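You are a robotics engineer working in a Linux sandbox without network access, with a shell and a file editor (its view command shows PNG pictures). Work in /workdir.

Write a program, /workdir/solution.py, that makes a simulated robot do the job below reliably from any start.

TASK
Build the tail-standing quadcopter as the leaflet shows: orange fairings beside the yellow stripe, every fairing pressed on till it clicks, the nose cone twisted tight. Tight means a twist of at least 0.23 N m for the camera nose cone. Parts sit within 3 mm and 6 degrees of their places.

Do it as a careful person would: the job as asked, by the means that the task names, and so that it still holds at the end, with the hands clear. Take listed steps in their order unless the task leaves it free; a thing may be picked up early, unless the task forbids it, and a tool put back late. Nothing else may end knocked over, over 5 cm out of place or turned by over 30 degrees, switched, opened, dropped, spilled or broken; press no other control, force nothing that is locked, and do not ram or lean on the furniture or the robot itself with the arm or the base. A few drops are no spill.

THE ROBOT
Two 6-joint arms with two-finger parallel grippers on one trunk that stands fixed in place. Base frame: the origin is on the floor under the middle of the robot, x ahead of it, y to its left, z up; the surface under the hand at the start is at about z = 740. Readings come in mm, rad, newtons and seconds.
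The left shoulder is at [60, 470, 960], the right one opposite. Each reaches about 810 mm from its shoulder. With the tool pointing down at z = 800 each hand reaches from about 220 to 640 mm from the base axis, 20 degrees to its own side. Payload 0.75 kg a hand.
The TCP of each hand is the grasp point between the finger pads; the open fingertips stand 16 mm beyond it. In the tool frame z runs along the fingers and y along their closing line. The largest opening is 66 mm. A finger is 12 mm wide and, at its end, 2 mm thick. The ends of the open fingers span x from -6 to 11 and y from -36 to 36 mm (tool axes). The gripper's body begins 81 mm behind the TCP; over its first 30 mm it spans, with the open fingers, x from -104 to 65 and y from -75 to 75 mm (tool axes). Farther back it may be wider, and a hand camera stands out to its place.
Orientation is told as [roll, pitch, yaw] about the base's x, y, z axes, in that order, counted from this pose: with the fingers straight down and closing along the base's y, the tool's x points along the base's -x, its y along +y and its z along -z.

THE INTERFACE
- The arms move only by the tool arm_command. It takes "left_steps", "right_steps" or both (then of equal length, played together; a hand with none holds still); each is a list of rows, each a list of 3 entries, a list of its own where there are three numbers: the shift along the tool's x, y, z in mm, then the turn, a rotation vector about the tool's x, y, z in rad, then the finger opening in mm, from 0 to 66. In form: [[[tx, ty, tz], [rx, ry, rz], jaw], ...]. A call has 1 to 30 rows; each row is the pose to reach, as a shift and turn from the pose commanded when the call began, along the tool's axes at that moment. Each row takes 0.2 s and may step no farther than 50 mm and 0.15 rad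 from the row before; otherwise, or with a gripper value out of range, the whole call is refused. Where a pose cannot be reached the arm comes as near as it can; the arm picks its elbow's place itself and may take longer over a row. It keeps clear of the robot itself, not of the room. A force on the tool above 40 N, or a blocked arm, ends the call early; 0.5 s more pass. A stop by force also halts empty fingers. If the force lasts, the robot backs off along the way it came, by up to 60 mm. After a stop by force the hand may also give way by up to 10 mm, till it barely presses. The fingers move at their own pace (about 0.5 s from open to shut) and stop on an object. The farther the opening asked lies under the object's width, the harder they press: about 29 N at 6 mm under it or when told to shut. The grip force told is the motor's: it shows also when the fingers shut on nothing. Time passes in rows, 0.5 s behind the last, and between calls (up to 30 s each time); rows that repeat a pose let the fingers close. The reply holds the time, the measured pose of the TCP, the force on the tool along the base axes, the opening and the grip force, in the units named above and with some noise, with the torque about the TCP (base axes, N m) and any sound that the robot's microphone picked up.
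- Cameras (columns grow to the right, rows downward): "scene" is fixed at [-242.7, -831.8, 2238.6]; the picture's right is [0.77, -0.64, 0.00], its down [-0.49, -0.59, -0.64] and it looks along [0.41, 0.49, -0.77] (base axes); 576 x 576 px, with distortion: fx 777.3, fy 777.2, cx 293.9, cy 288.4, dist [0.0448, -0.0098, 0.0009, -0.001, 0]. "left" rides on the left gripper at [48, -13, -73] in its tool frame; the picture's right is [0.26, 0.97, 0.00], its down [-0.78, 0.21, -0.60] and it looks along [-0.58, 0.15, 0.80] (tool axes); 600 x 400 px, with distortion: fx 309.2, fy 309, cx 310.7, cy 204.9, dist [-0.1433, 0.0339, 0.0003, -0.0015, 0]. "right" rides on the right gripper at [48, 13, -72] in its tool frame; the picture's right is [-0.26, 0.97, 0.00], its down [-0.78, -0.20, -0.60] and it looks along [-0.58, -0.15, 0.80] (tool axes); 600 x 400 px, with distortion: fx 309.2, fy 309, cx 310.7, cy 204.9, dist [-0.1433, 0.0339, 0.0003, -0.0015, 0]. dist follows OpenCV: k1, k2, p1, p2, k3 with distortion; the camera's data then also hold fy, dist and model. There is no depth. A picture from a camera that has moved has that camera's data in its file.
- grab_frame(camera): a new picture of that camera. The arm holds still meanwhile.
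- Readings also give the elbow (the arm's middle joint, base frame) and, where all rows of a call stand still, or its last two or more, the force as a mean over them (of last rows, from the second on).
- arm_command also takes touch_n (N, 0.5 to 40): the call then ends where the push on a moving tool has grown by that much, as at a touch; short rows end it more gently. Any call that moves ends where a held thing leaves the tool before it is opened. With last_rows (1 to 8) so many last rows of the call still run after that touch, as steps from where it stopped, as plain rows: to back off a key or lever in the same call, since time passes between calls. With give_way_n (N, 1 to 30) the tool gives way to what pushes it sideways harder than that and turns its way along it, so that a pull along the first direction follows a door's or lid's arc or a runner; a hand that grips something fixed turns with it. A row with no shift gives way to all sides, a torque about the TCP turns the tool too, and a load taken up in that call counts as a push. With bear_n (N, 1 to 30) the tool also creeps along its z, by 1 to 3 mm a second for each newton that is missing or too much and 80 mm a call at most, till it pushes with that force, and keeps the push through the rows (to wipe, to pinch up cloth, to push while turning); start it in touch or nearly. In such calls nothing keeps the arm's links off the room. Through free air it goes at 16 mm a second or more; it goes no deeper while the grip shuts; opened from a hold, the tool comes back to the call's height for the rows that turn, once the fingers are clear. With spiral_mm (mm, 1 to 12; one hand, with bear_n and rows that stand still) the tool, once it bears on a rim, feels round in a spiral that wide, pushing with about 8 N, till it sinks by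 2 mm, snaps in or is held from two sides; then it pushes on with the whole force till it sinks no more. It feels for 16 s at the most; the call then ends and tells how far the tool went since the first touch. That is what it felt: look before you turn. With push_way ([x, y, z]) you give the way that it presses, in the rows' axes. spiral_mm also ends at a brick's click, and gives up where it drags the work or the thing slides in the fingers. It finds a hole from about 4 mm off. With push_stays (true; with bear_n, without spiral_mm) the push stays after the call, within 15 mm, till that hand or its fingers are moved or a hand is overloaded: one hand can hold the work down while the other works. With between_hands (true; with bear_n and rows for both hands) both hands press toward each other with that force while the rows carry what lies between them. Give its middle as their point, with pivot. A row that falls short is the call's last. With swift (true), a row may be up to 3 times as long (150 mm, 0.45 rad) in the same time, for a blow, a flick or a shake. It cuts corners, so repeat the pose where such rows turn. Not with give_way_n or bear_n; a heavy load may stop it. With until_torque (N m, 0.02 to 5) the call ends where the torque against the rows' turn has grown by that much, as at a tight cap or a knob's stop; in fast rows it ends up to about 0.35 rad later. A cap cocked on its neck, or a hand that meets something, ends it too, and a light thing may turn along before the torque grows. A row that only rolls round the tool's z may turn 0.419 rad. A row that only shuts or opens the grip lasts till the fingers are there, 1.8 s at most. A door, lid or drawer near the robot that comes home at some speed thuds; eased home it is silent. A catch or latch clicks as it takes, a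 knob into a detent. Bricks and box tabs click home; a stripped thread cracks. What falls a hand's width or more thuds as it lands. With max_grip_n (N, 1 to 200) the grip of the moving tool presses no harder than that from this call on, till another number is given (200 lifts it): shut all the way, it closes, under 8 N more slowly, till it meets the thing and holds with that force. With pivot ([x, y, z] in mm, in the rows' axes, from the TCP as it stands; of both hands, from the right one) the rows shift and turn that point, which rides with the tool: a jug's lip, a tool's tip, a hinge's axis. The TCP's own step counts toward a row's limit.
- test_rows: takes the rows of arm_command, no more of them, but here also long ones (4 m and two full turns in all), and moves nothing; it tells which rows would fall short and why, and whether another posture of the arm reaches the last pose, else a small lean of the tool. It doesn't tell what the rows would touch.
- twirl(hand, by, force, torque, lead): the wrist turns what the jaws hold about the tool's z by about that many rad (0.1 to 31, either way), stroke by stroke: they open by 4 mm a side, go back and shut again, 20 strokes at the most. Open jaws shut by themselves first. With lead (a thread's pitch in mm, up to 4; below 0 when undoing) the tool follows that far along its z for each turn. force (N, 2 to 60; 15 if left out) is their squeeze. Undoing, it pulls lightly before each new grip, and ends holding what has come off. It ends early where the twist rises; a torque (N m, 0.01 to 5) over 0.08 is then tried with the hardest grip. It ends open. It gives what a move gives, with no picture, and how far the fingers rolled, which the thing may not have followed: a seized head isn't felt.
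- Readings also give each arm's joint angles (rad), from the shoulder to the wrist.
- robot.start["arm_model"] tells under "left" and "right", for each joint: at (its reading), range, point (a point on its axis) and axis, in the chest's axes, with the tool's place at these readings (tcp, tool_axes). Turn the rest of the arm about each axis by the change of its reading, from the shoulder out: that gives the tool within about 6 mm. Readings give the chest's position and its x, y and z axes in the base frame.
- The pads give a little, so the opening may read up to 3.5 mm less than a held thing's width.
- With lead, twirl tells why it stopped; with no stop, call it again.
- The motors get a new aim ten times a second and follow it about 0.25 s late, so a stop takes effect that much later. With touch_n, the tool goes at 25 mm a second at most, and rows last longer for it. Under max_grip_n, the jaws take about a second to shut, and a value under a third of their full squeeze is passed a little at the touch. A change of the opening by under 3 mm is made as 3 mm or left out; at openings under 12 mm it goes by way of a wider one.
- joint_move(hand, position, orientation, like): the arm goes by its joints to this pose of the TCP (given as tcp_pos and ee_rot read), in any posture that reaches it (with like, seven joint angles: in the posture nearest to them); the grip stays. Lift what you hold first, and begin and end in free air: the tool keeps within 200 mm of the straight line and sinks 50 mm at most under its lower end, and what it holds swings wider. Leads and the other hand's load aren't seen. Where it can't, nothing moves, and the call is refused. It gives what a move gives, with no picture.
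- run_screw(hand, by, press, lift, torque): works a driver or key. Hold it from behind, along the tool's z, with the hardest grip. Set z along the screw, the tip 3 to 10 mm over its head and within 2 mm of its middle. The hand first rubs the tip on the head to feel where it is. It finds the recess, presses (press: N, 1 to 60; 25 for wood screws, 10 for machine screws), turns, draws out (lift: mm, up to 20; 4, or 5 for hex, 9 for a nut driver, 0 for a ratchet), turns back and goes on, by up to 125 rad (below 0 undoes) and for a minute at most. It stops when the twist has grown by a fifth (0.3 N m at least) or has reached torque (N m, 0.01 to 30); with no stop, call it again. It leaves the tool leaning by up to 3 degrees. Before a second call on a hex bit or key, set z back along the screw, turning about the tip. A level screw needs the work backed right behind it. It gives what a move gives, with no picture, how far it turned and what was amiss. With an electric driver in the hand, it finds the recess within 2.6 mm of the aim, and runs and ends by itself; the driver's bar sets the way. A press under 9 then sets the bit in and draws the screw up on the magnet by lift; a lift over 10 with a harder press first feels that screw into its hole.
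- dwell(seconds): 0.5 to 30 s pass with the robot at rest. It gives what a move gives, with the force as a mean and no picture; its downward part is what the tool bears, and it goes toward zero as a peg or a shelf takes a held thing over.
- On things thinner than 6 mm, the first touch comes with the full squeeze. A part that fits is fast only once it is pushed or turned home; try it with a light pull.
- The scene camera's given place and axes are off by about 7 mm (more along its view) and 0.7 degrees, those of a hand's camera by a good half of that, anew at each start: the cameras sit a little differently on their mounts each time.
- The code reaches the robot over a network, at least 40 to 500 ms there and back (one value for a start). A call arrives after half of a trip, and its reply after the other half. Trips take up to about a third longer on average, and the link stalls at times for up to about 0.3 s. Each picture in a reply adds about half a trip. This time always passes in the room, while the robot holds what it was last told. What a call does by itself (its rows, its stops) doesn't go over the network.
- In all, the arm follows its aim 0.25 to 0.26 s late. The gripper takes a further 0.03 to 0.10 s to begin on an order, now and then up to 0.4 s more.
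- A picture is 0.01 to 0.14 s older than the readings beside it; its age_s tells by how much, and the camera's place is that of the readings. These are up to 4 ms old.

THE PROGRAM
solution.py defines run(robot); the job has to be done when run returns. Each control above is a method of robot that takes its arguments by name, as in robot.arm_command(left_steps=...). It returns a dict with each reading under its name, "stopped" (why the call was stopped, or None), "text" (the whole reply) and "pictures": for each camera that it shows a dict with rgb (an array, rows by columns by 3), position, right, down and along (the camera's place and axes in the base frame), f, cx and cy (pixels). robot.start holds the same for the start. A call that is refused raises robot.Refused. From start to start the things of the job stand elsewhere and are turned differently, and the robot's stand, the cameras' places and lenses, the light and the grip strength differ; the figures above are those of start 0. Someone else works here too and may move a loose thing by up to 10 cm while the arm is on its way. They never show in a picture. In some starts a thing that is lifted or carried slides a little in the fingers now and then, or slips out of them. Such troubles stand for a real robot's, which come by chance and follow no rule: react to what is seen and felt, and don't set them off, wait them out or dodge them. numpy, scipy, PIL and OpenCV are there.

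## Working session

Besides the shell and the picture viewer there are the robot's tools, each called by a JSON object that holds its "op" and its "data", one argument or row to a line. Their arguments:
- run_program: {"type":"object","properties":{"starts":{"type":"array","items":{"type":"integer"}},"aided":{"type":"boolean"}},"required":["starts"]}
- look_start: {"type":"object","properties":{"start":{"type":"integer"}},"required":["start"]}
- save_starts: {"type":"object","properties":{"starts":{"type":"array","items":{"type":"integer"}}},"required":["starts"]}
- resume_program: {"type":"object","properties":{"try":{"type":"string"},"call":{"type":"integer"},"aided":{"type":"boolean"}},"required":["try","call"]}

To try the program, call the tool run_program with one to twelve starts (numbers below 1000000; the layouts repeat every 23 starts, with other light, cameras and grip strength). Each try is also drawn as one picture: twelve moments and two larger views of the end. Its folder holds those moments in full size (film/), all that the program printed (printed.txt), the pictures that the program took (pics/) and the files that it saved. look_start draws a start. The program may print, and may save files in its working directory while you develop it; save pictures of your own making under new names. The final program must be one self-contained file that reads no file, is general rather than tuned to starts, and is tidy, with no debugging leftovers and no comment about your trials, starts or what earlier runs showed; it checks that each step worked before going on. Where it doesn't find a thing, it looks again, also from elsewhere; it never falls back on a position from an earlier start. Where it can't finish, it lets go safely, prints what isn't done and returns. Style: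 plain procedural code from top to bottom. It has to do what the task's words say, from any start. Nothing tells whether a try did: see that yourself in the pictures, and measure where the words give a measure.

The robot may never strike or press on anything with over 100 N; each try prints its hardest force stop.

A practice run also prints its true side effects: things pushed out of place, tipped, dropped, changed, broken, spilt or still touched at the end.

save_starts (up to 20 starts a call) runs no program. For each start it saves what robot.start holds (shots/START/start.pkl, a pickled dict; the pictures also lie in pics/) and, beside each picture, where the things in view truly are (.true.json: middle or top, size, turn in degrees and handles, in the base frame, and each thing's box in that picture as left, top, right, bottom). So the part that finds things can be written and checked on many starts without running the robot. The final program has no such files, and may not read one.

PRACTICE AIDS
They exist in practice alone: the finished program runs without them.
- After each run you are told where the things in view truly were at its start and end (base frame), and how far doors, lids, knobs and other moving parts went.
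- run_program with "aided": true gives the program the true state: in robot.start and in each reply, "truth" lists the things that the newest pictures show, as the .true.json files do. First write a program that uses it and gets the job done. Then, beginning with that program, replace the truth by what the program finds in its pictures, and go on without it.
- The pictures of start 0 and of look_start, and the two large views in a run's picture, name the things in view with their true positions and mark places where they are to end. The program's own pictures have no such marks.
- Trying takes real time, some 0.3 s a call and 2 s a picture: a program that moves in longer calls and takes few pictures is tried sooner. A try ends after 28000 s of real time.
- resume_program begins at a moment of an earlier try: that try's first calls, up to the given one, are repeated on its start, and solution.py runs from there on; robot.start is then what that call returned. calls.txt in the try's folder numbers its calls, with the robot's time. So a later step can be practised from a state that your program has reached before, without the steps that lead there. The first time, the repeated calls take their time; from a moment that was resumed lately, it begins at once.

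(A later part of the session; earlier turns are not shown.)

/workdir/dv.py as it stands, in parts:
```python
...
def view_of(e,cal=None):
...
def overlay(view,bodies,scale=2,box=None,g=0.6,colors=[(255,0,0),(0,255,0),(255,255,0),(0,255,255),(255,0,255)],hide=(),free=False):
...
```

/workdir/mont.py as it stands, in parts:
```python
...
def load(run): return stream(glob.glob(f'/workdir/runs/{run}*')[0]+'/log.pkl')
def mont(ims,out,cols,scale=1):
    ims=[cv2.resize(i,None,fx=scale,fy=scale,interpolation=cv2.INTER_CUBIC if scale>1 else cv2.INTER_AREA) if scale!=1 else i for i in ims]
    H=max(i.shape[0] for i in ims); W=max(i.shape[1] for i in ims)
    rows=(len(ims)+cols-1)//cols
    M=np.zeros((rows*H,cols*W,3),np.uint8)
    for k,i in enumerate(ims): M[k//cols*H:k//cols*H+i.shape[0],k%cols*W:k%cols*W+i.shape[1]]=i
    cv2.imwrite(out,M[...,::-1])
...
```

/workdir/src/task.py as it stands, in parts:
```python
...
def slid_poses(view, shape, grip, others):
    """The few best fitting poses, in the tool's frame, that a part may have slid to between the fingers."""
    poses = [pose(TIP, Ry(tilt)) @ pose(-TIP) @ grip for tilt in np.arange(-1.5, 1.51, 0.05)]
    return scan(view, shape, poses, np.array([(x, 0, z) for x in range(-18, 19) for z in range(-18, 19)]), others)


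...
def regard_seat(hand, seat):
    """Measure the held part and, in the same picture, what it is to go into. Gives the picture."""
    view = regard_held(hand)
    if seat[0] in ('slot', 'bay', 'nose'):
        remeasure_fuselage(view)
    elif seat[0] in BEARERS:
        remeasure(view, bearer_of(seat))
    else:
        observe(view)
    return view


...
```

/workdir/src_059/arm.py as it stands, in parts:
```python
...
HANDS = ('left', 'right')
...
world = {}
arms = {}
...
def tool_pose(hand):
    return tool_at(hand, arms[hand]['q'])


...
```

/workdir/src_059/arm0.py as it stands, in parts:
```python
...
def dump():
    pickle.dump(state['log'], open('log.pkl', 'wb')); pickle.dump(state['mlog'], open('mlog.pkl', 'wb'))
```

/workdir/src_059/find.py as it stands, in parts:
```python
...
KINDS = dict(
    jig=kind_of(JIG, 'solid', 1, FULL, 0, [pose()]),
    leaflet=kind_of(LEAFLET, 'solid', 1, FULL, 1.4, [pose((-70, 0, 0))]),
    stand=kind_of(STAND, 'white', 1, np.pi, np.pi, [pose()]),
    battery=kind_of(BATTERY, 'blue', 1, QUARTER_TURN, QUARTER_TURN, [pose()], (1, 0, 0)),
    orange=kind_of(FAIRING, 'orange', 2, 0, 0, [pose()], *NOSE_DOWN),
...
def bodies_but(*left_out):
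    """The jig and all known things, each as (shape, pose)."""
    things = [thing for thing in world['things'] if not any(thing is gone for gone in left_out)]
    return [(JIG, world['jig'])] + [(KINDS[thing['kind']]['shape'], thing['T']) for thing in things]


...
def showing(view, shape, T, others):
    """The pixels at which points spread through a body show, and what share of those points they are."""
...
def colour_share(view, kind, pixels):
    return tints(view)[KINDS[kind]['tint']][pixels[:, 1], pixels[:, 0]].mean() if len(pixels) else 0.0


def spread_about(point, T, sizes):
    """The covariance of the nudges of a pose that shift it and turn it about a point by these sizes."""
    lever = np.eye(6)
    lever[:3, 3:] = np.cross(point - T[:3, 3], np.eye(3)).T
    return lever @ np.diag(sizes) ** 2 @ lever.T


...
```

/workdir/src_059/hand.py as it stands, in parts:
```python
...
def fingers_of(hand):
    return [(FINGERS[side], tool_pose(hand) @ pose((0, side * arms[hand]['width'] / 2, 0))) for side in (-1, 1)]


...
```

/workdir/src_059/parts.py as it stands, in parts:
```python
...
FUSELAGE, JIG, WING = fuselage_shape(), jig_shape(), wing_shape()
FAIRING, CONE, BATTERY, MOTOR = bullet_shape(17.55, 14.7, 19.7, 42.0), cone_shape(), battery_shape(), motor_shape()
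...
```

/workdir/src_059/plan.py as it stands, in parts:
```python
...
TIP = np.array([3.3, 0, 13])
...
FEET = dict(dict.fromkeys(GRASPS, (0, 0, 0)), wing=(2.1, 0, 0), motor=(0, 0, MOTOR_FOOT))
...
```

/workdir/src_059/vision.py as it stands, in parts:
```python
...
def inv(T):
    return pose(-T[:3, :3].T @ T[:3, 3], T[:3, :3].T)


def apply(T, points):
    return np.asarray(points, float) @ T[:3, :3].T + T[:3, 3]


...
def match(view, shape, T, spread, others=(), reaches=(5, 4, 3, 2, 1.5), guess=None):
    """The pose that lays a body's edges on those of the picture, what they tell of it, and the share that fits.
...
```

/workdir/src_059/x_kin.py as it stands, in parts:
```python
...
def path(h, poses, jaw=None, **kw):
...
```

```bash
cd /workdir && cat dv.py | head -70; cat src/vision.py | sed -n 150,365p
```

```text
# offline access to the program's modules
import os,sys,glob
os.chdir('/workdir')
for f in ['head','vision','parts','arm','calib']+[x for x in ['hand','find','plan','watch','task'] if os.path.exists(f'src/{x}.py')]+['dbg']: exec(compile(open(f'/workdir/src/{f}.py').read(),f+'.py','exec'))
from mont import load, mont, gam, stream
def use(e):
    w,a=copy.deepcopy(e['snap']); world.clear(); world.update(w); world.setdefault('sightings',[]); arms.update(a); world['reply']=e['state']
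def view_of(e,cal=None):
    use(e)
    if cal:
        for h in HANDS: arms[h]['errors']=cal[1][1][h]['errors']
        world['jig']=cal[1][0]['jig']
    c=e['cam']; v=make_view(e['r']['pictures'][c]); v['camera']=c; v['number']=-1
    if c in HANDS:
        v['q']=arms[c]['q'].copy(); v['T']=tool_pose(c)@camera_mount(c)
        if 'finger_free' in globals(): v['free']=finger_free(c,v)
    return v
def cp(path): return pickle.load(open(glob.glob('/workdir/runs/'+path)[0],'rb'))
def calls(run): return stream(glob.glob(f'/workdir/runs/{run}*')[0]+'/calls.pkl')
def overlay(view,bodies,scale=2,box=None,g=0.6,colors=[(255,0,0),(0,255,0),(255,255,0),(0,255,255),(255,0,255)],hide=(),free=False):
    im=gam(view['rgb'].astype(np.uint8),g)
    if free: im=np.where(view['free'][...,None],im,(im*np.array([1,0.8,0.5])).astype(np.uint8))
    im=cv2.resize(im,None,fx=scale,fy=scale,interpolation=cv2.INTER_CUBIC)
    for i,(s,T) in enumerate(bodies):
        _,_,uv,n=visible_edges(view,s,T,list(bodies)+list(hide))
        for u in uv:
            p=((u+0.5)*scale-0.5).round().astype(int); cv2.circle(im,(int(p[0]),int(p[1])),1 if scale>=3 else 0,colors[i%len(colors)],-1)
    if box is not None:
        c,w,h=box; c=pixels_of(view,np.array(c,float)) if len(c)==3 else c
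        x0=int(np.clip(c[0]-w/2,0,view['rgb'].shape[1]-w)*scale); y0=int(np.clip(c[1]-h/2,0,view['rgb'].shape[0]-h)*scale); im=im[y0:y0+int(h*scale),x0:x0+int(w*scale)]
    if view.get('camera')!='scene': im=im[::-1,::-1]
    return np.ascontiguousarray(im)
def rectify(v,T,ur,vr,s=4,g=0.5,grid=10):
    # plane = T's x (columns) and y (rows)
    U,V=np.meshgrid(np.arange(ur[0],ur[1],1/s),np.arange(vr[0],vr[1],1/s)); P=np.stack([U,V,0*U],-1)
    im=gam(np.clip(sample(v['rgb'],pixels_of(v,apply(T,P))),0,255).astype(np.uint8),g)
    for u in range(int(np.ceil(ur[0]/grid)*grid),int(ur[1]),grid):
        for w in range(int(np.ceil(vr[0]/grid)*grid),int(vr[1]),grid): cv2.circle(im,(int((u-ur[0])*s),int((w-vr[0])*s)),2 if u==0 or w==0 else 1,(255,0,0),-1)
        if u%(2*grid)==0: cv2.putText(im,str(u),(int((u-ur[0])*s)-10,12),0,0.4,(0,0,255),1)
    for w in range(int(np.ceil(vr[0]/grid/2)*grid*2),int(vr[1]),2*grid): cv2.putText(im,str(w),(2,int((w-vr[0])*s)+4),0,0.4,(0,0,255),1)
    return im
def plot(panels,cols,out='v/a.png',W=420,H=330):
    ims=[]
    for title,series in panels:
        im=np.full((H,W,3),255,np.uint8); X=np.concatenate([s[0] for s in series]); Y=np.concatenate([s[1] for s in series])
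        x0,x1,y0,y1=X.min(),X.max(),Y.min(),Y.max(); f=lambda x,y:(int(30+(x-x0)/(x1-x0+1e-9)*(W-40)),int(H-20-(y-y0)/(y1-y0+1e-9)*(H-40)))
        cv2.line(im,f(x0,0),f(x1,0),(200,200,200)); cv2.line(im,f(0,y0),f(0,y1),(200,200,200))
        for s,c in zip(series,[(220,0,0),(0,150,0),(0,0,230),(0,0,0),(230,140,0),(160,0,160)]*3):
            for x,y in zip(s[0],s[1]): cv2.circle(im,f(x,y),2,c,-1)
            if len(s)>2: cv2.polylines(im,[np.array([f(x,y) for x,y in zip(s[0],s[1])])],False,c)
        cv2.putText(im,f'{title} x[{x0:.1f},{x1:.1f}] y[{y0:.1f},{y1:.1f}]',(5,14),0,0.45,(0,0,0),1); ims.append(im)
    mont(ims,out,cols)
        front = ((first - eye) * normals).sum(1) > 0
        share = np.linspace(0.03, 0.97, 36)[:, None]
        for k in (np.argmax(front & ~np.roll(front, 1)), np.argmax(~front & np.roll(front, 1))):
            points.append(first[k] + share * (second[k] - first[k]))
            tangents.append(np.tile(unit(second[k] - first[k]), (len(share), 1)))
    return np.vstack(points), np.vstack(tangents)


def hidden(points, eye, bodies, swell=-0.25):
    """Which of the points cannot be seen from eye for the bodies, each a (shape, pose)."""
    out = np.zeros(len(points), bool)
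    for shape, T in bodies:
        back = inv(T)
        start = apply(back, eye)
        rays = apply(back, points) - start
        length = np.linalg.norm(rays, axis=1)
        for planes, middle, radius, _ in shape['hulls']:
            along = np.clip(rays @ (middle - start) / length ** 2, 0, 1)
            miss = np.linalg.norm(start + along[:, None] * rays - middle, axis=1)
            near = np.flatnonzero(~out & (miss < radius + max(swell, 0)))
            if len(near) == 0:
                continue
            slope = rays[near] @ planes[:, :3].T
            cross = (swell - planes[:, :3] @ start - planes[:, 3]) / np.where(np.abs(slope) < 1e-9, 1e-9, slope)
            enter = np.where(slope <= -1e-9, cross, 0).max(1)
            leave = np.where(slope > -1e-9, cross, 1).min(1)
            out[near[enter < np.minimum(leave, 1)]] = True
    return out


# ---------------------------------------------------------------- cameras

def project(lens, X):
    """Pixels of points given in a camera's frame."""
    z = np.maximum(X[..., 2], 1.0)
    x, y = np.clip(X[..., 0] / z, -2, 2), np.clip(X[..., 1] / z, -2, 2)
    k1, k2, p1, p2, k3 = lens['dist']
    r2 = x * x + y * y
    radial = 1 + r2 * (k1 + r2 * (k2 + r2 * k3))
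    u = x * radial + 2 * p1 * x * y + p2 * (r2 + 2 * x * x)
    v = y * radial + p1 * (r2 + 2 * y * y) + 2 * p2 * x * y
    return np.stack([lens['f'] * u + lens['cx'], lens['fy'] * v + lens['cy']], -1)


def rays_of(lens, pixels):
    K = np.array([[lens['f'], 0, lens['cx']], [0, lens['fy'], lens['cy']], [0, 0, 1]])
    xy = cv2.undistortPoints(np.asarray(pixels, float).reshape(-1, 1, 2), K, np.asarray(lens['dist'], float))[:, 0]
    return np.c_[xy, np.ones(len(xy))]


def make_view(picture):
    """A picture prepared for measuring, with the camera's pose as it is told."""
    axes = np.column_stack([picture['right'], picture['down'], picture['along']])
    told = pose(picture['position'], Rotation.from_matrix(axes).as_matrix())
    lens = dict(f=picture['f'], fy=picture.get('fy', picture['f']), cx=picture['cx'], cy=picture['cy'],
                dist=np.asarray(picture.get('dist', np.zeros(5)), float))
    rgb = np.asarray(picture['rgb']).astype(np.float32)
    return dict(rgb=rgb, tone=cv2.GaussianBlur(rgb, (0, 0), 0.6), lens=lens, told=told, T=told.copy(),
                free=np.ones(rgb.shape[:2], bool))


def pixels_of(view, points):
    return project(view['lens'], apply(inv(view['T']), points))


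def in_picture(view, pixels, margin=3):
    height, width = view['free'].shape
    u, v = pixels[..., 0], pixels[..., 1]
    inside = (u > margin) & (u < width - 1 - margin) & (v > margin) & (v < height - 1 - margin)
    return inside & view['free'][np.clip(v, 0, height - 1).round().astype(int), np.clip(u, 0, width - 1).round().astype(int)]


def sample(image, pixels):
    grid = pixels.astype(np.float32)
    return cv2.remap(image, grid[..., 0], grid[..., 1], cv2.INTER_LINEAR, borderMode=cv2.BORDER_REPLICATE)


def outlines(view, shape, T):
    """The polygons in the picture that a body's hulls cover."""
    polygons = []
    for _, middle, radius, corners in shape['hulls']:
        to_camera = inv(view['T']) @ T
        if len(corners) <= 24 and radius > 0.15 * np.linalg.norm(apply(to_camera, middle)):
            share = np.linspace(0, 0.5, 7)[:, None, None, None]
            corners = (corners * share + corners[:, None] * (1 - share)).reshape(-1, 3)
        X = apply(to_camera, corners)
        X = X[X[:, 2] > 0.45 * np.hypot(X[:, 0], X[:, 1])]
        if len(X) > 2:
            polygons.append(cv2.convexHull(project(view['lens'], X).astype(np.float32))[:, 0])
    return polygons


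def filled(polygons, size):
    mask = np.zeros(size, np.uint8)
    for polygon in polygons:
        cv2.fillConvexPoly(mask, np.round(16 * polygon).astype(np.int32), 1, shift=4)
    return mask


def cover(view, bodies):
    return filled([polygon for shape, T in bodies for polygon in outlines(view, shape, T)], view['free'].shape)


def visible_edges(view, shape, T, bodies):
    """Edge samples of one body that this view should show: indices, points, pixels and normals in the picture."""
    eye = view['T'][:3, 3]
    points, tangents = edges_seen_from(shape, apply(inv(T), eye))
    to_camera = inv(view['T']) @ T
    X = apply(to_camera, points)
    pixels = project(view['lens'], X)
    along = project(view['lens'], X + 0.1 * tangents @ to_camera[:3, :3].T) - pixels
    speed = np.linalg.norm(along, axis=1) * np.linalg.norm(X, axis=1) / (0.1 * view['lens']['f'])
    keep = np.flatnonzero((X[:, 2] > 15) & (speed > 0.2) & in_picture(view, pixels))
    keep = keep[~hidden(apply(T, points[keep]), eye, bodies)]
    return keep, points[keep], pixels[keep], unit(along[keep, ::-1] * [1, -1])


def edge_strength(view, pixels, normals, reach):
    """Contrast across each edge sample, at half-pixel offsets along its normal."""
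    offsets = np.arange(-2 * reach - 4, 2 * reach + 5) * 0.5
    line = pixels[:, None] + offsets[None, :, None] * normals[:, None]
    side = normals[:, None, ::-1] * [1, -1]
    tone = sum(sample(view['tone'], line + k * side) for k in (-1.2, 0, 1.2)) / 3
    change = np.linalg.norm(tone[:, 3:] - tone[:, :-3], axis=2) / np.sqrt(3)
    level = (tone[:, 3:] + tone[:, :-3]).mean(2) / 2
    return (offsets[3:] + offsets[:-3]) / 2, change, level


def find_edges(view, pixels, normals, reach):
    """Offset to the likeliest edge within reach pixels of each sample, and how much to trust it."""
    offsets, change, level = edge_strength(view, pixels, normals, int(np.ceil(reach)))
    middle = change[:, 1:-1]
    clear = np.clip((middle - 1.0) / (4 + 0.06 * level[:, 1:-1]), 0, None)
    peak = (middle >= change[:, :-2]) & (middle > change[:, 2:])
    worth = peak * clear / (1 + 0.5 * clear) * np.exp(-(offsets[1:-1] / reach) ** 2)
    k = worth.argmax(1)
    n = np.arange(len(k))
    a, b, c = change[n, k], change[n, k + 1], change[n, k + 2]
    offset = offsets[k + 1] + 0.5 * np.clip(0.5 * (a - c) / np.minimum(a - 2 * b + c, -1e-6), -0.5, 0.5)
    return offset, np.minimum(clear[n, k], 1) ** 2 * (worth[n, k] > 0)


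def pixel_slopes(view, points, normals):
    """How far each point moves along its normal in the picture per mm along the base axes."""
    base = pixels_of(view, points)
    return np.stack([((pixels_of(view, points + 0.01 * axis) - base) * normals).sum(1) / 0.01 for axis in np.eye(3)], 1)


def edge_maps(view, blur):
    """Edge contrast for eight directions of the normal, saturated so that faint edges count too."""
    if blur not in view:
        tone = cv2.GaussianBlur(view['rgb'], (0, 0), 1.0)
        gx, gy = (cv2.Sobel(tone, cv2.CV_32F, *d, scale=0.125) for d in ((1, 0), (0, 1)))
        xx, xy, yy = (gx * gx).mean(2), (gx * gy).mean(2), (gy * gy).mean(2)
        size = np.sqrt(xx + yy)
        clear = np.clip((size - 0.6) / (1.5 + 0.025 * tone.mean(2)), 0, 1) * view['free']
        angle = 0.5 * np.arctan2(2 * xy, xx - yy)
        maps = [(clear * np.cos(angle - k * np.pi / 8) ** 12).astype(np.float32) for k in range(8)]
        view[blur] = np.array([cv2.GaussianBlur(m, (0, 0), blur) - cv2.GaussianBlur(m, (0, 0), 3 * blur + 3) for m in maps])
    return view[blur]


def edge_score(view, pixels, normals, blur):
    """Mean edge response for sets of samples; the last axis but one runs over the samples."""
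    maps = edge_maps(view, blur)
    way = np.round(np.arctan2(normals[..., 1], normals[..., 0]) * 8 / np.pi).astype(int) % 8
    u = np.clip(pixels[..., 0] + 0.5, 0, maps.shape[2] - 1).astype(int)
    v = np.clip(pixels[..., 1] + 0.5, 0, maps.shape[1] - 1).astype(int)
    return (maps[way, v, u] * in_picture(view, pixels, 1)).mean(-1)


def scan(view, shape, poses, shifts, others):
    """The few poses, each moved by the best of the shifts, that lay a body's edges best on those of the picture."""
    trials = []
    for T in poses:
        _, points, _, normals = visible_edges(view, shape, T, [(shape, T)] + others)
        if len(points) > 20:
            every = len(points) // 120 + 1
            score = edge_score(view, pixels_of(view, apply(T, points[::every]) + shifts[:, None]), normals[::every], 2.0)
            trials.append((score.max(), pose(shifts[score.argmax()]) @ T))
    return [T for _, T in sorted(trials, key=lambda trial: -trial[0])[:8]]


def edge_terms(view, shape, T, bodies, reach):
    """For one body in one view: offsets of the edges found, their weights, and their slopes by a nudge of the body."""
    _, points, pixels, normals = visible_edges(view, shape, T, bodies)
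    if len(points) < 6:
        return np.zeros((0, 6)), np.zeros(0), np.zeros(0)
    offsets, weights = find_edges(view, pixels, normals, reach)
    points = apply(T, points)
    slopes = pixel_slopes(view, points, normals)
    return np.c_[slopes, np.cross(points - T[:3, 3], slopes)], offsets, weights


def match(view, shape, T, spread, others=(), reaches=(5, 4, 3, 2, 1.5), guess=None):
    """The pose that lays a body's edges on those of the picture, what they tell of it, and the share that fits.

    spread is the covariance of the nudge that may lead from the guess to the true pose."""
    guess = T if guess is None else guess
    belief = np.linalg.inv(spread)
    for reach in reaches:
        J, offsets, weights = edge_terms(view, shape, T, [(shape, T)] + list(others), reach)
        step, misfit, known = np.zeros(6), offsets, np.zeros((6, 6))
        for k in range(5):
            width = max(0.6, reach / (1 + 0.7 * k))
            trust = weights / (1 + (misfit / width) ** 2) ** 2 / width ** 2
            known = J.T @ (J * trust[:, None])
            step = np.linalg.solve(known + belief, J.T @ (trust * offsets) - belief @ gap(T, guess))
            misfit = offsets - J @ step
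        T = nudged(T, step)
    good = (weights * (np.abs(misfit) < 0.7)).sum()
    return dict(T=T, known=known, share=good / max(len(weights), 1), count=good)


def spread_of(shift, angle):
    return np.diag(np.r_[np.ones(3) * shift, np.ones(3) * angle] ** 2)
```

```bash
cd /workdir && cat > t60.py <<'E'
from dv import *
L=[e for e in load('060_start265') if e['n'] in (521,523,528,534,540,585)]
ims=[]
for e in L:
    v=view_of(e); w,a=e['after']; h=e['cam']; th=a[h]['held']
    T=tool_pose(h)@th['grip']
    im=overlay(v,[(BATTERY,T),(FUSELAGE,world['fuselage'])],1,hide=fingers_of(h))
    cv2.putText(im,str(e['n']),(5,15),0,0.5,(255,255,0),1); ims.append(im)
mont(ims,'v/a.png',2,1.0)
E
python3 t60.py
```

```text
(no output)
```

View /workdir/v/a.png

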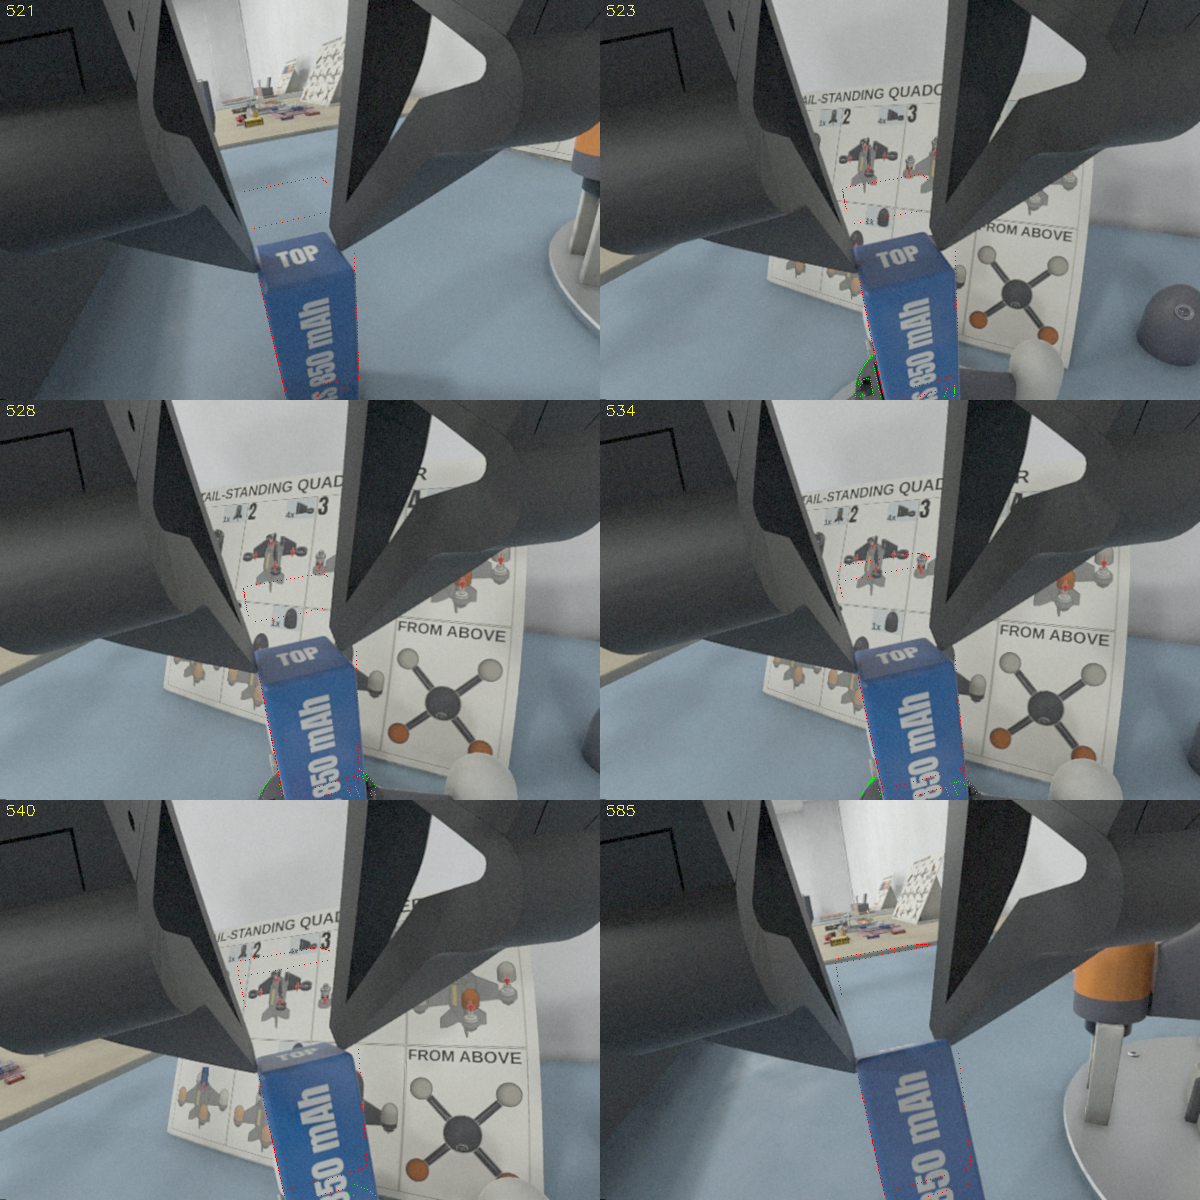

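```bash
cd /workdir && sed -n 1,175p src/find.py
```

```text
# ---------------------------------------------------------------- finding things by colour and outline

def corners_of(shape):
    return np.vstack([hull[3] for hull in shape['hulls']])


def resting(shape, up):
    """The pose in which a body rests on the table, with its middle over the origin and this direction of its own upward."""
    up = unit(np.array(up, float))
    across = unit(np.cross(up, [1e-6, 0, 1]))
    R = np.array([np.cross(across, up), across, up])
    return pose([*-(R @ middle_of(shape))[:2], -(corners_of(shape) @ up).min()], R)


def is_lying(T):
    return T[2, 2] < 0.7


def stuffing_of(shape):
    """Points spread evenly through the inside of a body."""
    corners = corners_of(shape)
    points = np.random.default_rng(0).uniform(corners.min(0), corners.max(0), (20000, 3))
    inside = [(points @ planes[:, :3].T + planes[:, 3]).max(1) < -1 for planes, _, _, _ in shape['hulls']]
    return points[np.any(inside, 0)][:200]


def kind_of(shape, tint, count, period, span, standing, *fallen):
    """period is the turn after which it looks the same (0: any), and span the range of turns in which its outline is sought.
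    standing lists its upright pose on the table, and fallen the directions of its own that point up when it has fallen over."""
    shape['stuffing'] = stuffing_of(shape)
    return dict(shape=shape, tint=tint, count=count, period=period, span=span, rests=standing + [resting(shape, up) for up in fallen])


FULL, QUARTER_TURN = 2 * np.pi, np.pi / 2
NOSE_DOWN = [(np.cos(tilt), 0, -np.sin(tilt)) for tilt in (0.15, 0.5, 0.85, 1.2)]
KINDS = dict(
    jig=kind_of(JIG, 'solid', 1, FULL, 0, [pose()]),
    leaflet=kind_of(LEAFLET, 'solid', 1, FULL, 1.4, [pose((-70, 0, 0))]),
    stand=kind_of(STAND, 'white', 1, np.pi, np.pi, [pose()]),
    battery=kind_of(BATTERY, 'blue', 1, QUARTER_TURN, QUARTER_TURN, [pose()], (1, 0, 0)),
    orange=kind_of(FAIRING, 'orange', 2, 0, 0, [pose()], *NOSE_DOWN),
    cone=kind_of(CONE, 'dark', 1, FULL, 0, [pose()], (1, 0, -0.31)),
    white=kind_of(FAIRING, 'white', 2, 0, 0, [pose()], *NOSE_DOWN),
    wing=kind_of(WING, 'dark', 4, FULL, FULL, [pose((-45, 0, 0))], (0.169, 1, 0), (0.169, -1, 0)),
    motor=kind_of(MOTOR, 'solid', 4, 0, 0, [], (1, 0, 0.143), (0, 0, -1)))
TABLE_X, TABLE_Y = (240, 900), (-640, 560)
WORK_SPACE = new_shape()
add_hull(WORK_SPACE, list(itertools.product(TABLE_X, TABLE_Y, (0, 80))))


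def table_grid(step):
    return np.array([(x, y, world['jig'][2, 3]) for x in np.arange(*TABLE_X, step) for y in np.arange(*TABLE_Y, step)])


def above(value, level, width):
    return np.clip((value - level) / width + 0.5, 0, 1)


def tints(view):
    """For each colour that matters, how well every pixel has it; colours are judged against that of the table."""
    if 'tints' not in view:
        level = np.log(view['tone'] + 4)
        points = table_grid(15)
        points = points[in_picture(view, pixels_of(view, points)) & ~hidden(points, view['T'][:3, 3], bodies_but(), 2.0)]
        table = sample(level, pixels_of(view, points)[None])[0] if len(points) else np.zeros((0, 3))
        table = table[table[:, 0] - table[:, 2] < -0.12]
        colours = world.setdefault(('table', view['camera']), [])
        if len(table) >= (200 if colours else 20):
            colours.append(np.median(table, 0))
        level -= np.median(colours or [np.log([85, 100, 112])], 0).astype(np.float32)
        light, warmth = level.mean(2), level[..., 0] - level[..., 2]
        lime = level[..., 1] - (level[..., 0] + level[..., 2]) / 2
        dark = above(warmth - 3 * lime - 0.15 * light, 0.24, 0.16) * above(-light, 0.2, 0.2)
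        dark *= above(-warmth, -0.36, 0.12) * above(warmth, -0.2, 0.15)
        white = above(warmth, 0.17, 0.12) * above(-warmth, -0.7, 0.2) * above(light + 4 * lime, -0.65, 0.3)
        view['tints'] = dict(dark=dark, white=white, solid=np.maximum(dark, above(warmth, 0.14, 0.12)),
                             orange=above(warmth, 0.9, 0.3), blue=above(-warmth, 0.2, 0.15),
                             yellow=above(warmth, 0.9, 0.3) * above(lime, 0.12, 0.1))
    return view['tints']


def things_of(*kinds):
    return [thing for thing in world['things'] if thing['kind'] in kinds]


def thing_at(*seat):
    return next((thing for thing in world['things'] if thing['seat'] == seat), None)


def add_thing(kind, T, seat=None):
    """seat is None on the table, misses lists the holds with which a move failed, done tells that it is fitted for good,
    seen_in and clarity are the number and the clarity of the picture in which it was last measured,
    and faced tells that a cone's turn is known from seeing its lens face on."""
    world['things'].append(dict(kind=kind, T=T, seat=seat, misses=[], done=False, seen_in=0, clarity=0.0, faced=False))
    return world['things'][-1]


def forget(*gone):
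    world['things'] = [thing for thing in world['things'] if not any(thing is lost for lost in gone)]


def is_known(thing):
    return any(thing is known for known in world['things'])


def missing(kind):
    return KINDS[kind]['count'] - len(things_of(kind))


def bodies_but(*left_out):
    """The jig and all known things, each as (shape, pose)."""
    things = [thing for thing in world['things'] if not any(thing is gone for gone in left_out)]
    return [(JIG, world['jig'])] + [(KINDS[thing['kind']]['shape'], thing['T']) for thing in things]


def on_level(view, pixel, height):
    """The point at this height that a pixel shows."""
    eye, ray = view['T'][:3, 3], view['T'][:3, :3] @ rays_of(view['lens'], pixel)[0]
    return eye + ray * (height - eye[2]) / min(ray[2], -1e-3)


def colour_maps(view, kind, others):
    """What each pixel is worth inside a thing's outline, and what it costs just outside."""
    free = view['free'] & (cv2.dilate(cover(view, others), np.ones((3, 3), np.uint8)) == 0)
    if view['camera'] == 'scene':
        free &= cover(view, [(WORK_SPACE, pose((0, 0, world['jig'][2, 3])))]) > 0
    tint = tints(view)[KINDS[kind]['tint']] * free
    return np.dstack([2 * tint - free, tint]).astype(np.float32)


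def slide(view, shape, poses, maps, reach, size=16):
    """Slide each pose across the table by up to reach mm. Gives the best fit of an outline to the colours, and its pose."""
    middle = apply(poses[0], middle_of(shape))
    centre = pixels_of(view, middle)
    shapes = [outlines(view, shape, T) for T in poses]
    if not all(shapes):
        return -1.0, poses[0]
    zoom = size / max(np.abs(polygon - centre).max() for polygons in shapes for polygon in polygons)
    half, rim = size + size // 8, np.ones((size // 4 + 1,) * 2, np.uint8)
    steps = int(reach * zoom * view['lens']['f'] / apply(inv(view['T']), middle)[2] + 0.7)
    patch = cv2.warpAffine(maps, np.c_[zoom * np.eye(2), half + steps - zoom * centre], (2 * (half + steps) + 1,) * 2)
    gain, loss = cv2.split(patch)
    best = (-np.inf,)
    for T, polygons in zip(poses, shapes):
        inside = filled([(polygon - centre) * zoom + half for polygon in polygons], (2 * half + 1,) * 2).astype(np.float32)
        around = cv2.dilate(inside, rim) - inside
        score = (cv2.matchTemplate(gain, inside / inside.sum(), cv2.TM_CCORR)
                 - cv2.matchTemplate(loss, around / around.sum(), cv2.TM_CCORR))
        if score.max() > best[0]:
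            best = score.max(), T, np.array(np.unravel_index(score.argmax(), score.shape))[::-1] - steps
    return best[0], pose(on_level(view, centre + best[2] / zoom, middle[2]) - middle) @ best[1]


def search(view, kind, rests, others):
    """Poses on the table at which the picture may show a thing of this kind beside the other bodies, with their scores."""
    shape = KINDS[kind]['shape']
    maps = colour_maps(view, kind, others)
    middle, extent = middle_of(shape), max(hull[2] for hull in shape['hulls'])
    step = max(60.0, 0.6 * extent)
    seen = cv2.integral(maps[..., 1])
    found = []
    for rest in rests:
        span = FULL if is_lying(rest) else KINDS[kind]['span']
        yaws = np.arange(-span / 2, span / 2 + 0.01, np.pi / 9)
        for cell in table_grid(step):
            X = apply(inv(view['T']), cell + [0, 0, apply(rest, middle)[2]])
            if X[2] < max(50.0, 0.7 * np.hypot(X[0], X[1])):
                continue
            scale, centre = view['lens']['f'] / X[2], project(view['lens'], X)
            (u0, v0), (u1, v1) = np.clip([centre - 0.6 * step * scale, centre + 0.6 * step * scale], 0, maps.shape[1::-1]).astype(int)
            if seen[v1, u1] + seen[v0, u0] - seen[v0, u1] - seen[v1, u0] < 0.3 * (min(extent, 0.6 * step) * scale) ** 2:
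                continue
            score, T = slide(view, shape, [pose(cell, Rz(yaw)) @ rest for yaw in yaws], maps, 0.6 * step)
```

```bash
cd /workdir && ls runs | awk -F_ '{print $1}' | uniq -c | tail -22; du -sh runs; df -h . | tail -1; ls -la runs/048_*/log.pkl | head -3; ls runs/04[3-7]_*/log.pkl | wc -l
```

```text
      5 039
     12 040
      3 041
     12 042
     10 043
      8 044
      6 045
     10 046
      3 047
     10 048
     10 049
      1 050
      1 051
      3 052
      1 053
      1 054
      1 055
      1 056
      1 057
      1 058
     10 059
     10 060
22G	runs
/dev/vda        252G   24G   59G  29% /
-rw-r--r-- 1 agent agent 114256824 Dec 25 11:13 runs/048_start232/log.pkl
-rw-r--r-- 1 agent agent 112687658 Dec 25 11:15 runs/048_start233/log.pkl
-rw-r--r-- 1 agent agent 112661629 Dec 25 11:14 runs/048_start234/log.pkl
37
```

```bash
cd /workdir && sed -n 175,232p src/find.py; cat mont.py | head -30
```

```text
            score, T = slide(view, shape, [pose(cell, Rz(yaw)) @ rest for yaw in yaws], maps, 0.6 * step)
            for fine in (0.15, 0.06):
                if score > 0.1:
                    spins = [0] if len(yaws) == 1 else fine * np.array([0, -1, 1, -2, 2])
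                    score, T = slide(view, shape, [turned(T, spin, middle) for spin in spins], maps, 0.3 * extent, 32)
            x, y, _ = apply(T, middle)
            if score > 0.2 and TABLE_X[0] < x < TABLE_X[1] and TABLE_Y[0] < y < TABLE_Y[1]:
                found.append((score, T))
    best = []
    for score, T in sorted(found, key=lambda entry: -entry[0]):
        if all(np.abs(gap(T, better) / [4, 4, 4, 0.1, 0.1, 0.1]).max() > 1 for _, better in best):
            best.append((score, T))
    return best[:8 * len(rests)]


def sharpness(view, T):
    """Pixels to the millimetre at a pose."""
    return view['lens']['f'] / np.linalg.norm(T[:3, 3] - view['T'][:3, 3])


def showing(view, shape, T, others):
    """The pixels at which points spread through a body show, and what share of those points they are."""
    points = apply(T, shape['stuffing'])
    X = apply(inv(view['T']), points)
    pixels = project(view['lens'], X)
    seen = np.flatnonzero((X[:, 2] > 0.6 * np.hypot(X[:, 0], X[:, 1])) & in_picture(view, pixels, 1))
    seen = seen[~hidden(points[seen], view['T'][:3, 3], others, 0.5)]
    return pixels[seen].round().astype(int), len(seen) / len(points)


def clarity(view, T, shown):
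    """How well a picture tells a thing's place on the table: from near, from above and unhidden."""
    return sharpness(view, T) * unit(view['T'][:3, 3] - T[:3, 3])[2] * shown


def colour_share(view, kind, pixels):
    return tints(view)[KINDS[kind]['tint']][pixels[:, 1], pixels[:, 0]].mean() if len(pixels) else 0.0


def spread_about(point, T, sizes):
    """The covariance of the nudges of a pose that shift it and turn it about a point by these sizes."""
    lever = np.eye(6)
    lever[:3, 3:] = np.cross(point - T[:3, 3], np.eye(3)).T
    return lever @ np.diag(sizes) ** 2 @ lever.T


def measure(view, kind, T, others, shift=4.0, spin=0.1, rise=0.7, rock=0.002):
    """Lay a resting thing's edges on the picture. Adds how much of it shows, and how much of that has its colour."""
    shape = KINDS[kind]['shape']
    if is_lying(T):
        rock = 0.15 if shape is FAIRING else 0.05
        spread = spread_about(apply(T, middle_of(shape)), T, [shift, shift, rise + 0.5, rock, rock, 1.5 * spin])
    else:
        spread = np.diag([shift, shift, rise, rock, rock, spin if KINDS[kind]['period'] else 1e-4]) ** 2
    far = np.clip((1.5 * max(shift, rise) + 1) * sharpness(view, T), 2.5, 9)
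    fit = match(view, shape, T, spread, others, np.geomspace(far, 1.5, 5))
    pixels, fit['shown'] = showing(view, shape, fit['T'], others)
    fit['colour'] = colour_share(view, kind, pixels)
import sys, pickle, numpy as np, cv2, glob
# usage: mont.py rundir out cols scale idx...
def stream(path):
    out=[]; f=open(path,'rb')
    while True:
        try: x=pickle.load(f)
        except Exception: return out
        out+=x if isinstance(x,list) else [x]
def load(run): return stream(glob.glob(f'/workdir/runs/{run}*')[0]+'/log.pkl')
def mont(ims,out,cols,scale=1):
    ims=[cv2.resize(i,None,fx=scale,fy=scale,interpolation=cv2.INTER_CUBIC if scale>1 else cv2.INTER_AREA) if scale!=1 else i for i in ims]
    H=max(i.shape[0] for i in ims); W=max(i.shape[1] for i in ims)
    rows=(len(ims)+cols-1)//cols
    M=np.zeros((rows*H,cols*W,3),np.uint8)
    for k,i in enumerate(ims): M[k//cols*H:k//cols*H+i.shape[0],k%cols*W:k%cols*W+i.shape[1]]=i
    cv2.imwrite(out,M[...,::-1])
def gam(i,g=0.6): return (255*(i/255.)**g).astype(np.uint8)
if __name__=='__main__':
    L=load(sys.argv[1]); g=float(sys.argv[4]); idx=[int(a) for a in sys.argv[5:]] or range(len(L))
    ims=[]
    for k in idx:
        i=gam(L[k]['r']['pictures'][L[k]['cam']]['rgb'],g)
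        if L[k]['cam']!='scene': i=i[::-1,::-1]
        i=i.copy(); cv2.putText(i,f"{k} {L[k]['tag']}",(5,15),0,0.5,(255,255,0),1); ims.append(i)
    mont(ims,'/workdir/v/a.png',int(sys.argv[2]),float(sys.argv[3]))
```

```bash
cd /workdir && cat > t61.py <<'E'
from dv import *
import re
out=[]
for d in sorted(sum([glob.glob('runs/%s_*'%r) for r in sys.argv[2:]],[])):
    if not os.path.exists(d+'/log.pkl'): continue
    run=d.split('/')[1]
    ns={int(l.split()[0]):l for l in open(d+'/notes.txt') if ' held ' in l and 'held up' not in l and '!!' not in l}
    for e in load(run):
        if e['n'] not in ns or e['cam'] not in HANDS: continue
        h=e['cam']; v=view_of(e); th=arms[h]['held']
        if not th: continue
        th2=e['after'][1][h]['held']
        if not th2: continue
        T=tool_pose(h)@th2['grip']; shape=KINDS[th['kind']]['shape']
        px,shown=showing(v,shape,T,bodies_but(th))
        sh,cnt=map(float,ns[e['n']].split()[-2:])
        out.append(dict(run=run,n=e['n'],kind=th['kind'],share=sh,count=cnt,colour=colour_share(v,th['kind'],px),shown=shown,clear=th['clear'],
                        moved=np.linalg.norm(apply(th2['grip'],FEET[th['kind']])-apply(th['grip'],FEET[th['kind']])),use=th['grasp']['use']))
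pickle.dump(out,open(sys.argv[1],'wb'))
E
(python3 t61.py h1.pkl 043 046 & python3 t61.py h2.pkl 048 060; wait); python3 - <<'E'
import pickle,numpy as np
o=pickle.load(open('/workdir/h1.pkl','rb'))+pickle.load(open('/workdir/h2.pkl','rb'))
for k in 'wing motor orange white battery cone'.split():
    a=[x for x in o if x['kind']==k]
    print(k,len(a))
    for f in ('share','colour','shown','moved'): print('   ',f,np.percentile([x[f] for x in a],[0,1,3,10,25,50,90,99,100]).round(2))
E
```

```text
wing 741
    share [0.37 0.46 0.51 0.57 0.61 0.65 0.76 0.83 0.86]
    colour [0.72 0.8  0.85 0.9  0.94 0.98 1.   1.   1.  ]
    shown [0.34 0.47 0.56 0.6  0.64 0.7  0.79 0.96 0.99]
    moved [2.000e-02 4.000e-02 6.000e-02 1.100e-01 1.700e-01 3.800e-01 1.470e+00
 6.870e+00 3.403e+01]
motor 669
    share [0.4  0.45 0.46 0.51 0.55 0.59 0.7  0.76 0.78]
    colour [0.43 0.48 0.52 0.59 0.68 0.8  0.96 0.99 1.  ]
    shown [0.36 0.52 0.56 0.61 0.69 0.85 0.96 1.   1.  ]
    moved [0.02 0.04 0.07 0.13 0.26 0.44 1.08 2.78 3.55]
orange 265
    share [0.42 0.71 0.84 0.88 0.9  0.94 0.98 1.   1.  ]
    colour [0.95 0.96 0.97 0.99 1.   1.   1.   1.   1.  ]
    shown [0.11 0.7  0.71 0.74 0.76 0.96 0.98 1.   1.  ]
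    moved [2.000e-02 3.000e-02 4.000e-02 8.000e-02 1.800e-01 4.400e-01 1.100e+00
 4.160e+00 2.541e+01]
white 362
    share [0.37 0.42 0.5  0.66 0.74 0.82 0.93 0.97 0.98]
    colour [0.11 0.5  0.58 0.78 0.88 0.94 0.99 1.   1.  ]
    shown [0.7  0.71 0.72 0.74 0.83 0.96 0.98 1.   1.  ]
    moved [1.000e-02 3.000e-02 4.000e-02 8.000e-02 1.500e-01 3.600e-01 1.160e+00
 2.120e+00 1.978e+01]
battery 215
    share [0.49 0.51 0.53 0.62 0.72 0.78 0.91 0.97 0.98]
    colour [0.1  0.4  0.44 0.61 0.64 0.68 0.72 0.75 0.75]
    shown [0.84 0.86 0.87 0.89 0.93 0.96 0.98 0.99 0.99]
    moved [ 0.02  0.03  0.04  0.1   0.26  0.82  2.03  3.65 10.53]
cone 145
    share [0.56 0.56 0.59 0.63 0.67 0.7  0.74 0.82 0.83]
    colour [0.81 0.94 0.95 0.97 0.98 0.99 1.   1.   1.  ]
    shown [0.76 0.76 0.77 0.78 0.8  0.98 1.   1.   1.  ]
    moved [0.04 0.04 0.05 0.12 0.19 0.35 0.78 2.09 2.5 ]
```

```bash
cd /workdir && cat > t62.py <<'E'
from dv import *
import time
o=pickle.load(open('h1.pkl','rb'))+pickle.load(open('h2.pkl','rb'))
want={}
rng=np.random.default_rng(0)
for k in 'wing motor orange white battery cone'.split():
    a=[x for x in o if x['kind']==k]
    sh=np.percentile([x['share'] for x in a],8); co=np.percentile([x['colour'] for x in a],4)
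    for x in a:
        if k=='battery' or x['share']<sh or x['colour']<co or x['moved']>5 or rng.random()<0.03: want.setdefault(x['run'],set()).add(x['n'])
runs=sorted(want)[int(sys.argv[1])::2]
out=[]; t0=time.time()
for run in runs:
    for e in load(run):
        if e['n'] not in want[run] or e['cam'] not in HANDS: continue
        h=e['cam']; v=view_of(e); th=arms[h]['held']; tool=tool_pose(h)
        shape,grip=KINDS[th['kind']]['shape'],th['grip']
        local=dict(v,T=inv(tool)@v['T']); others=[(b,inv(tool)@T) for b,T in bodies_but(th)]
        skew = max(abs(grip[1, 2]) - 0.06, 0)
        spread = spread_about(TIP, grip, np.add([1.5, 0.6, 1.5, 0.015, 0.05, 0.015], skew * np.array([15, 8, 15, 0.6, 0.5, 0.6])))
        best = match(local, shape, grip, spread, others, (9, 7, 5, 4, 3, 2, 1.5))
        slid = [match(local, shape, start, spread, others, (6, 4, 3, 2, 1.5)) for start in slid_poses(local, shape, grip, others)]
        for f in [best]+slid:
            px,f['shown']=showing(local,shape,f['T'],others); f['colour']=colour_share(v,th['kind'],px); f.pop('known')
        out.append(dict(run=run,n=e['n'],kind=th['kind'],best=best,slid=slid,clear=th['clear'],grip=grip))
print(len(out),time.time()-t0)
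pickle.dump(out,open('h3_%s.pkl'%sys.argv[1],'wb'))
E
export OMP_NUM_THREADS=1 OPENBLAS_NUM_THREADS=1; (timeout 560 python3 t62.py 0 & timeout 560 python3 t62.py 1; wait)
```

```text
269 248.0841212272644
270 250.4143853187561
```

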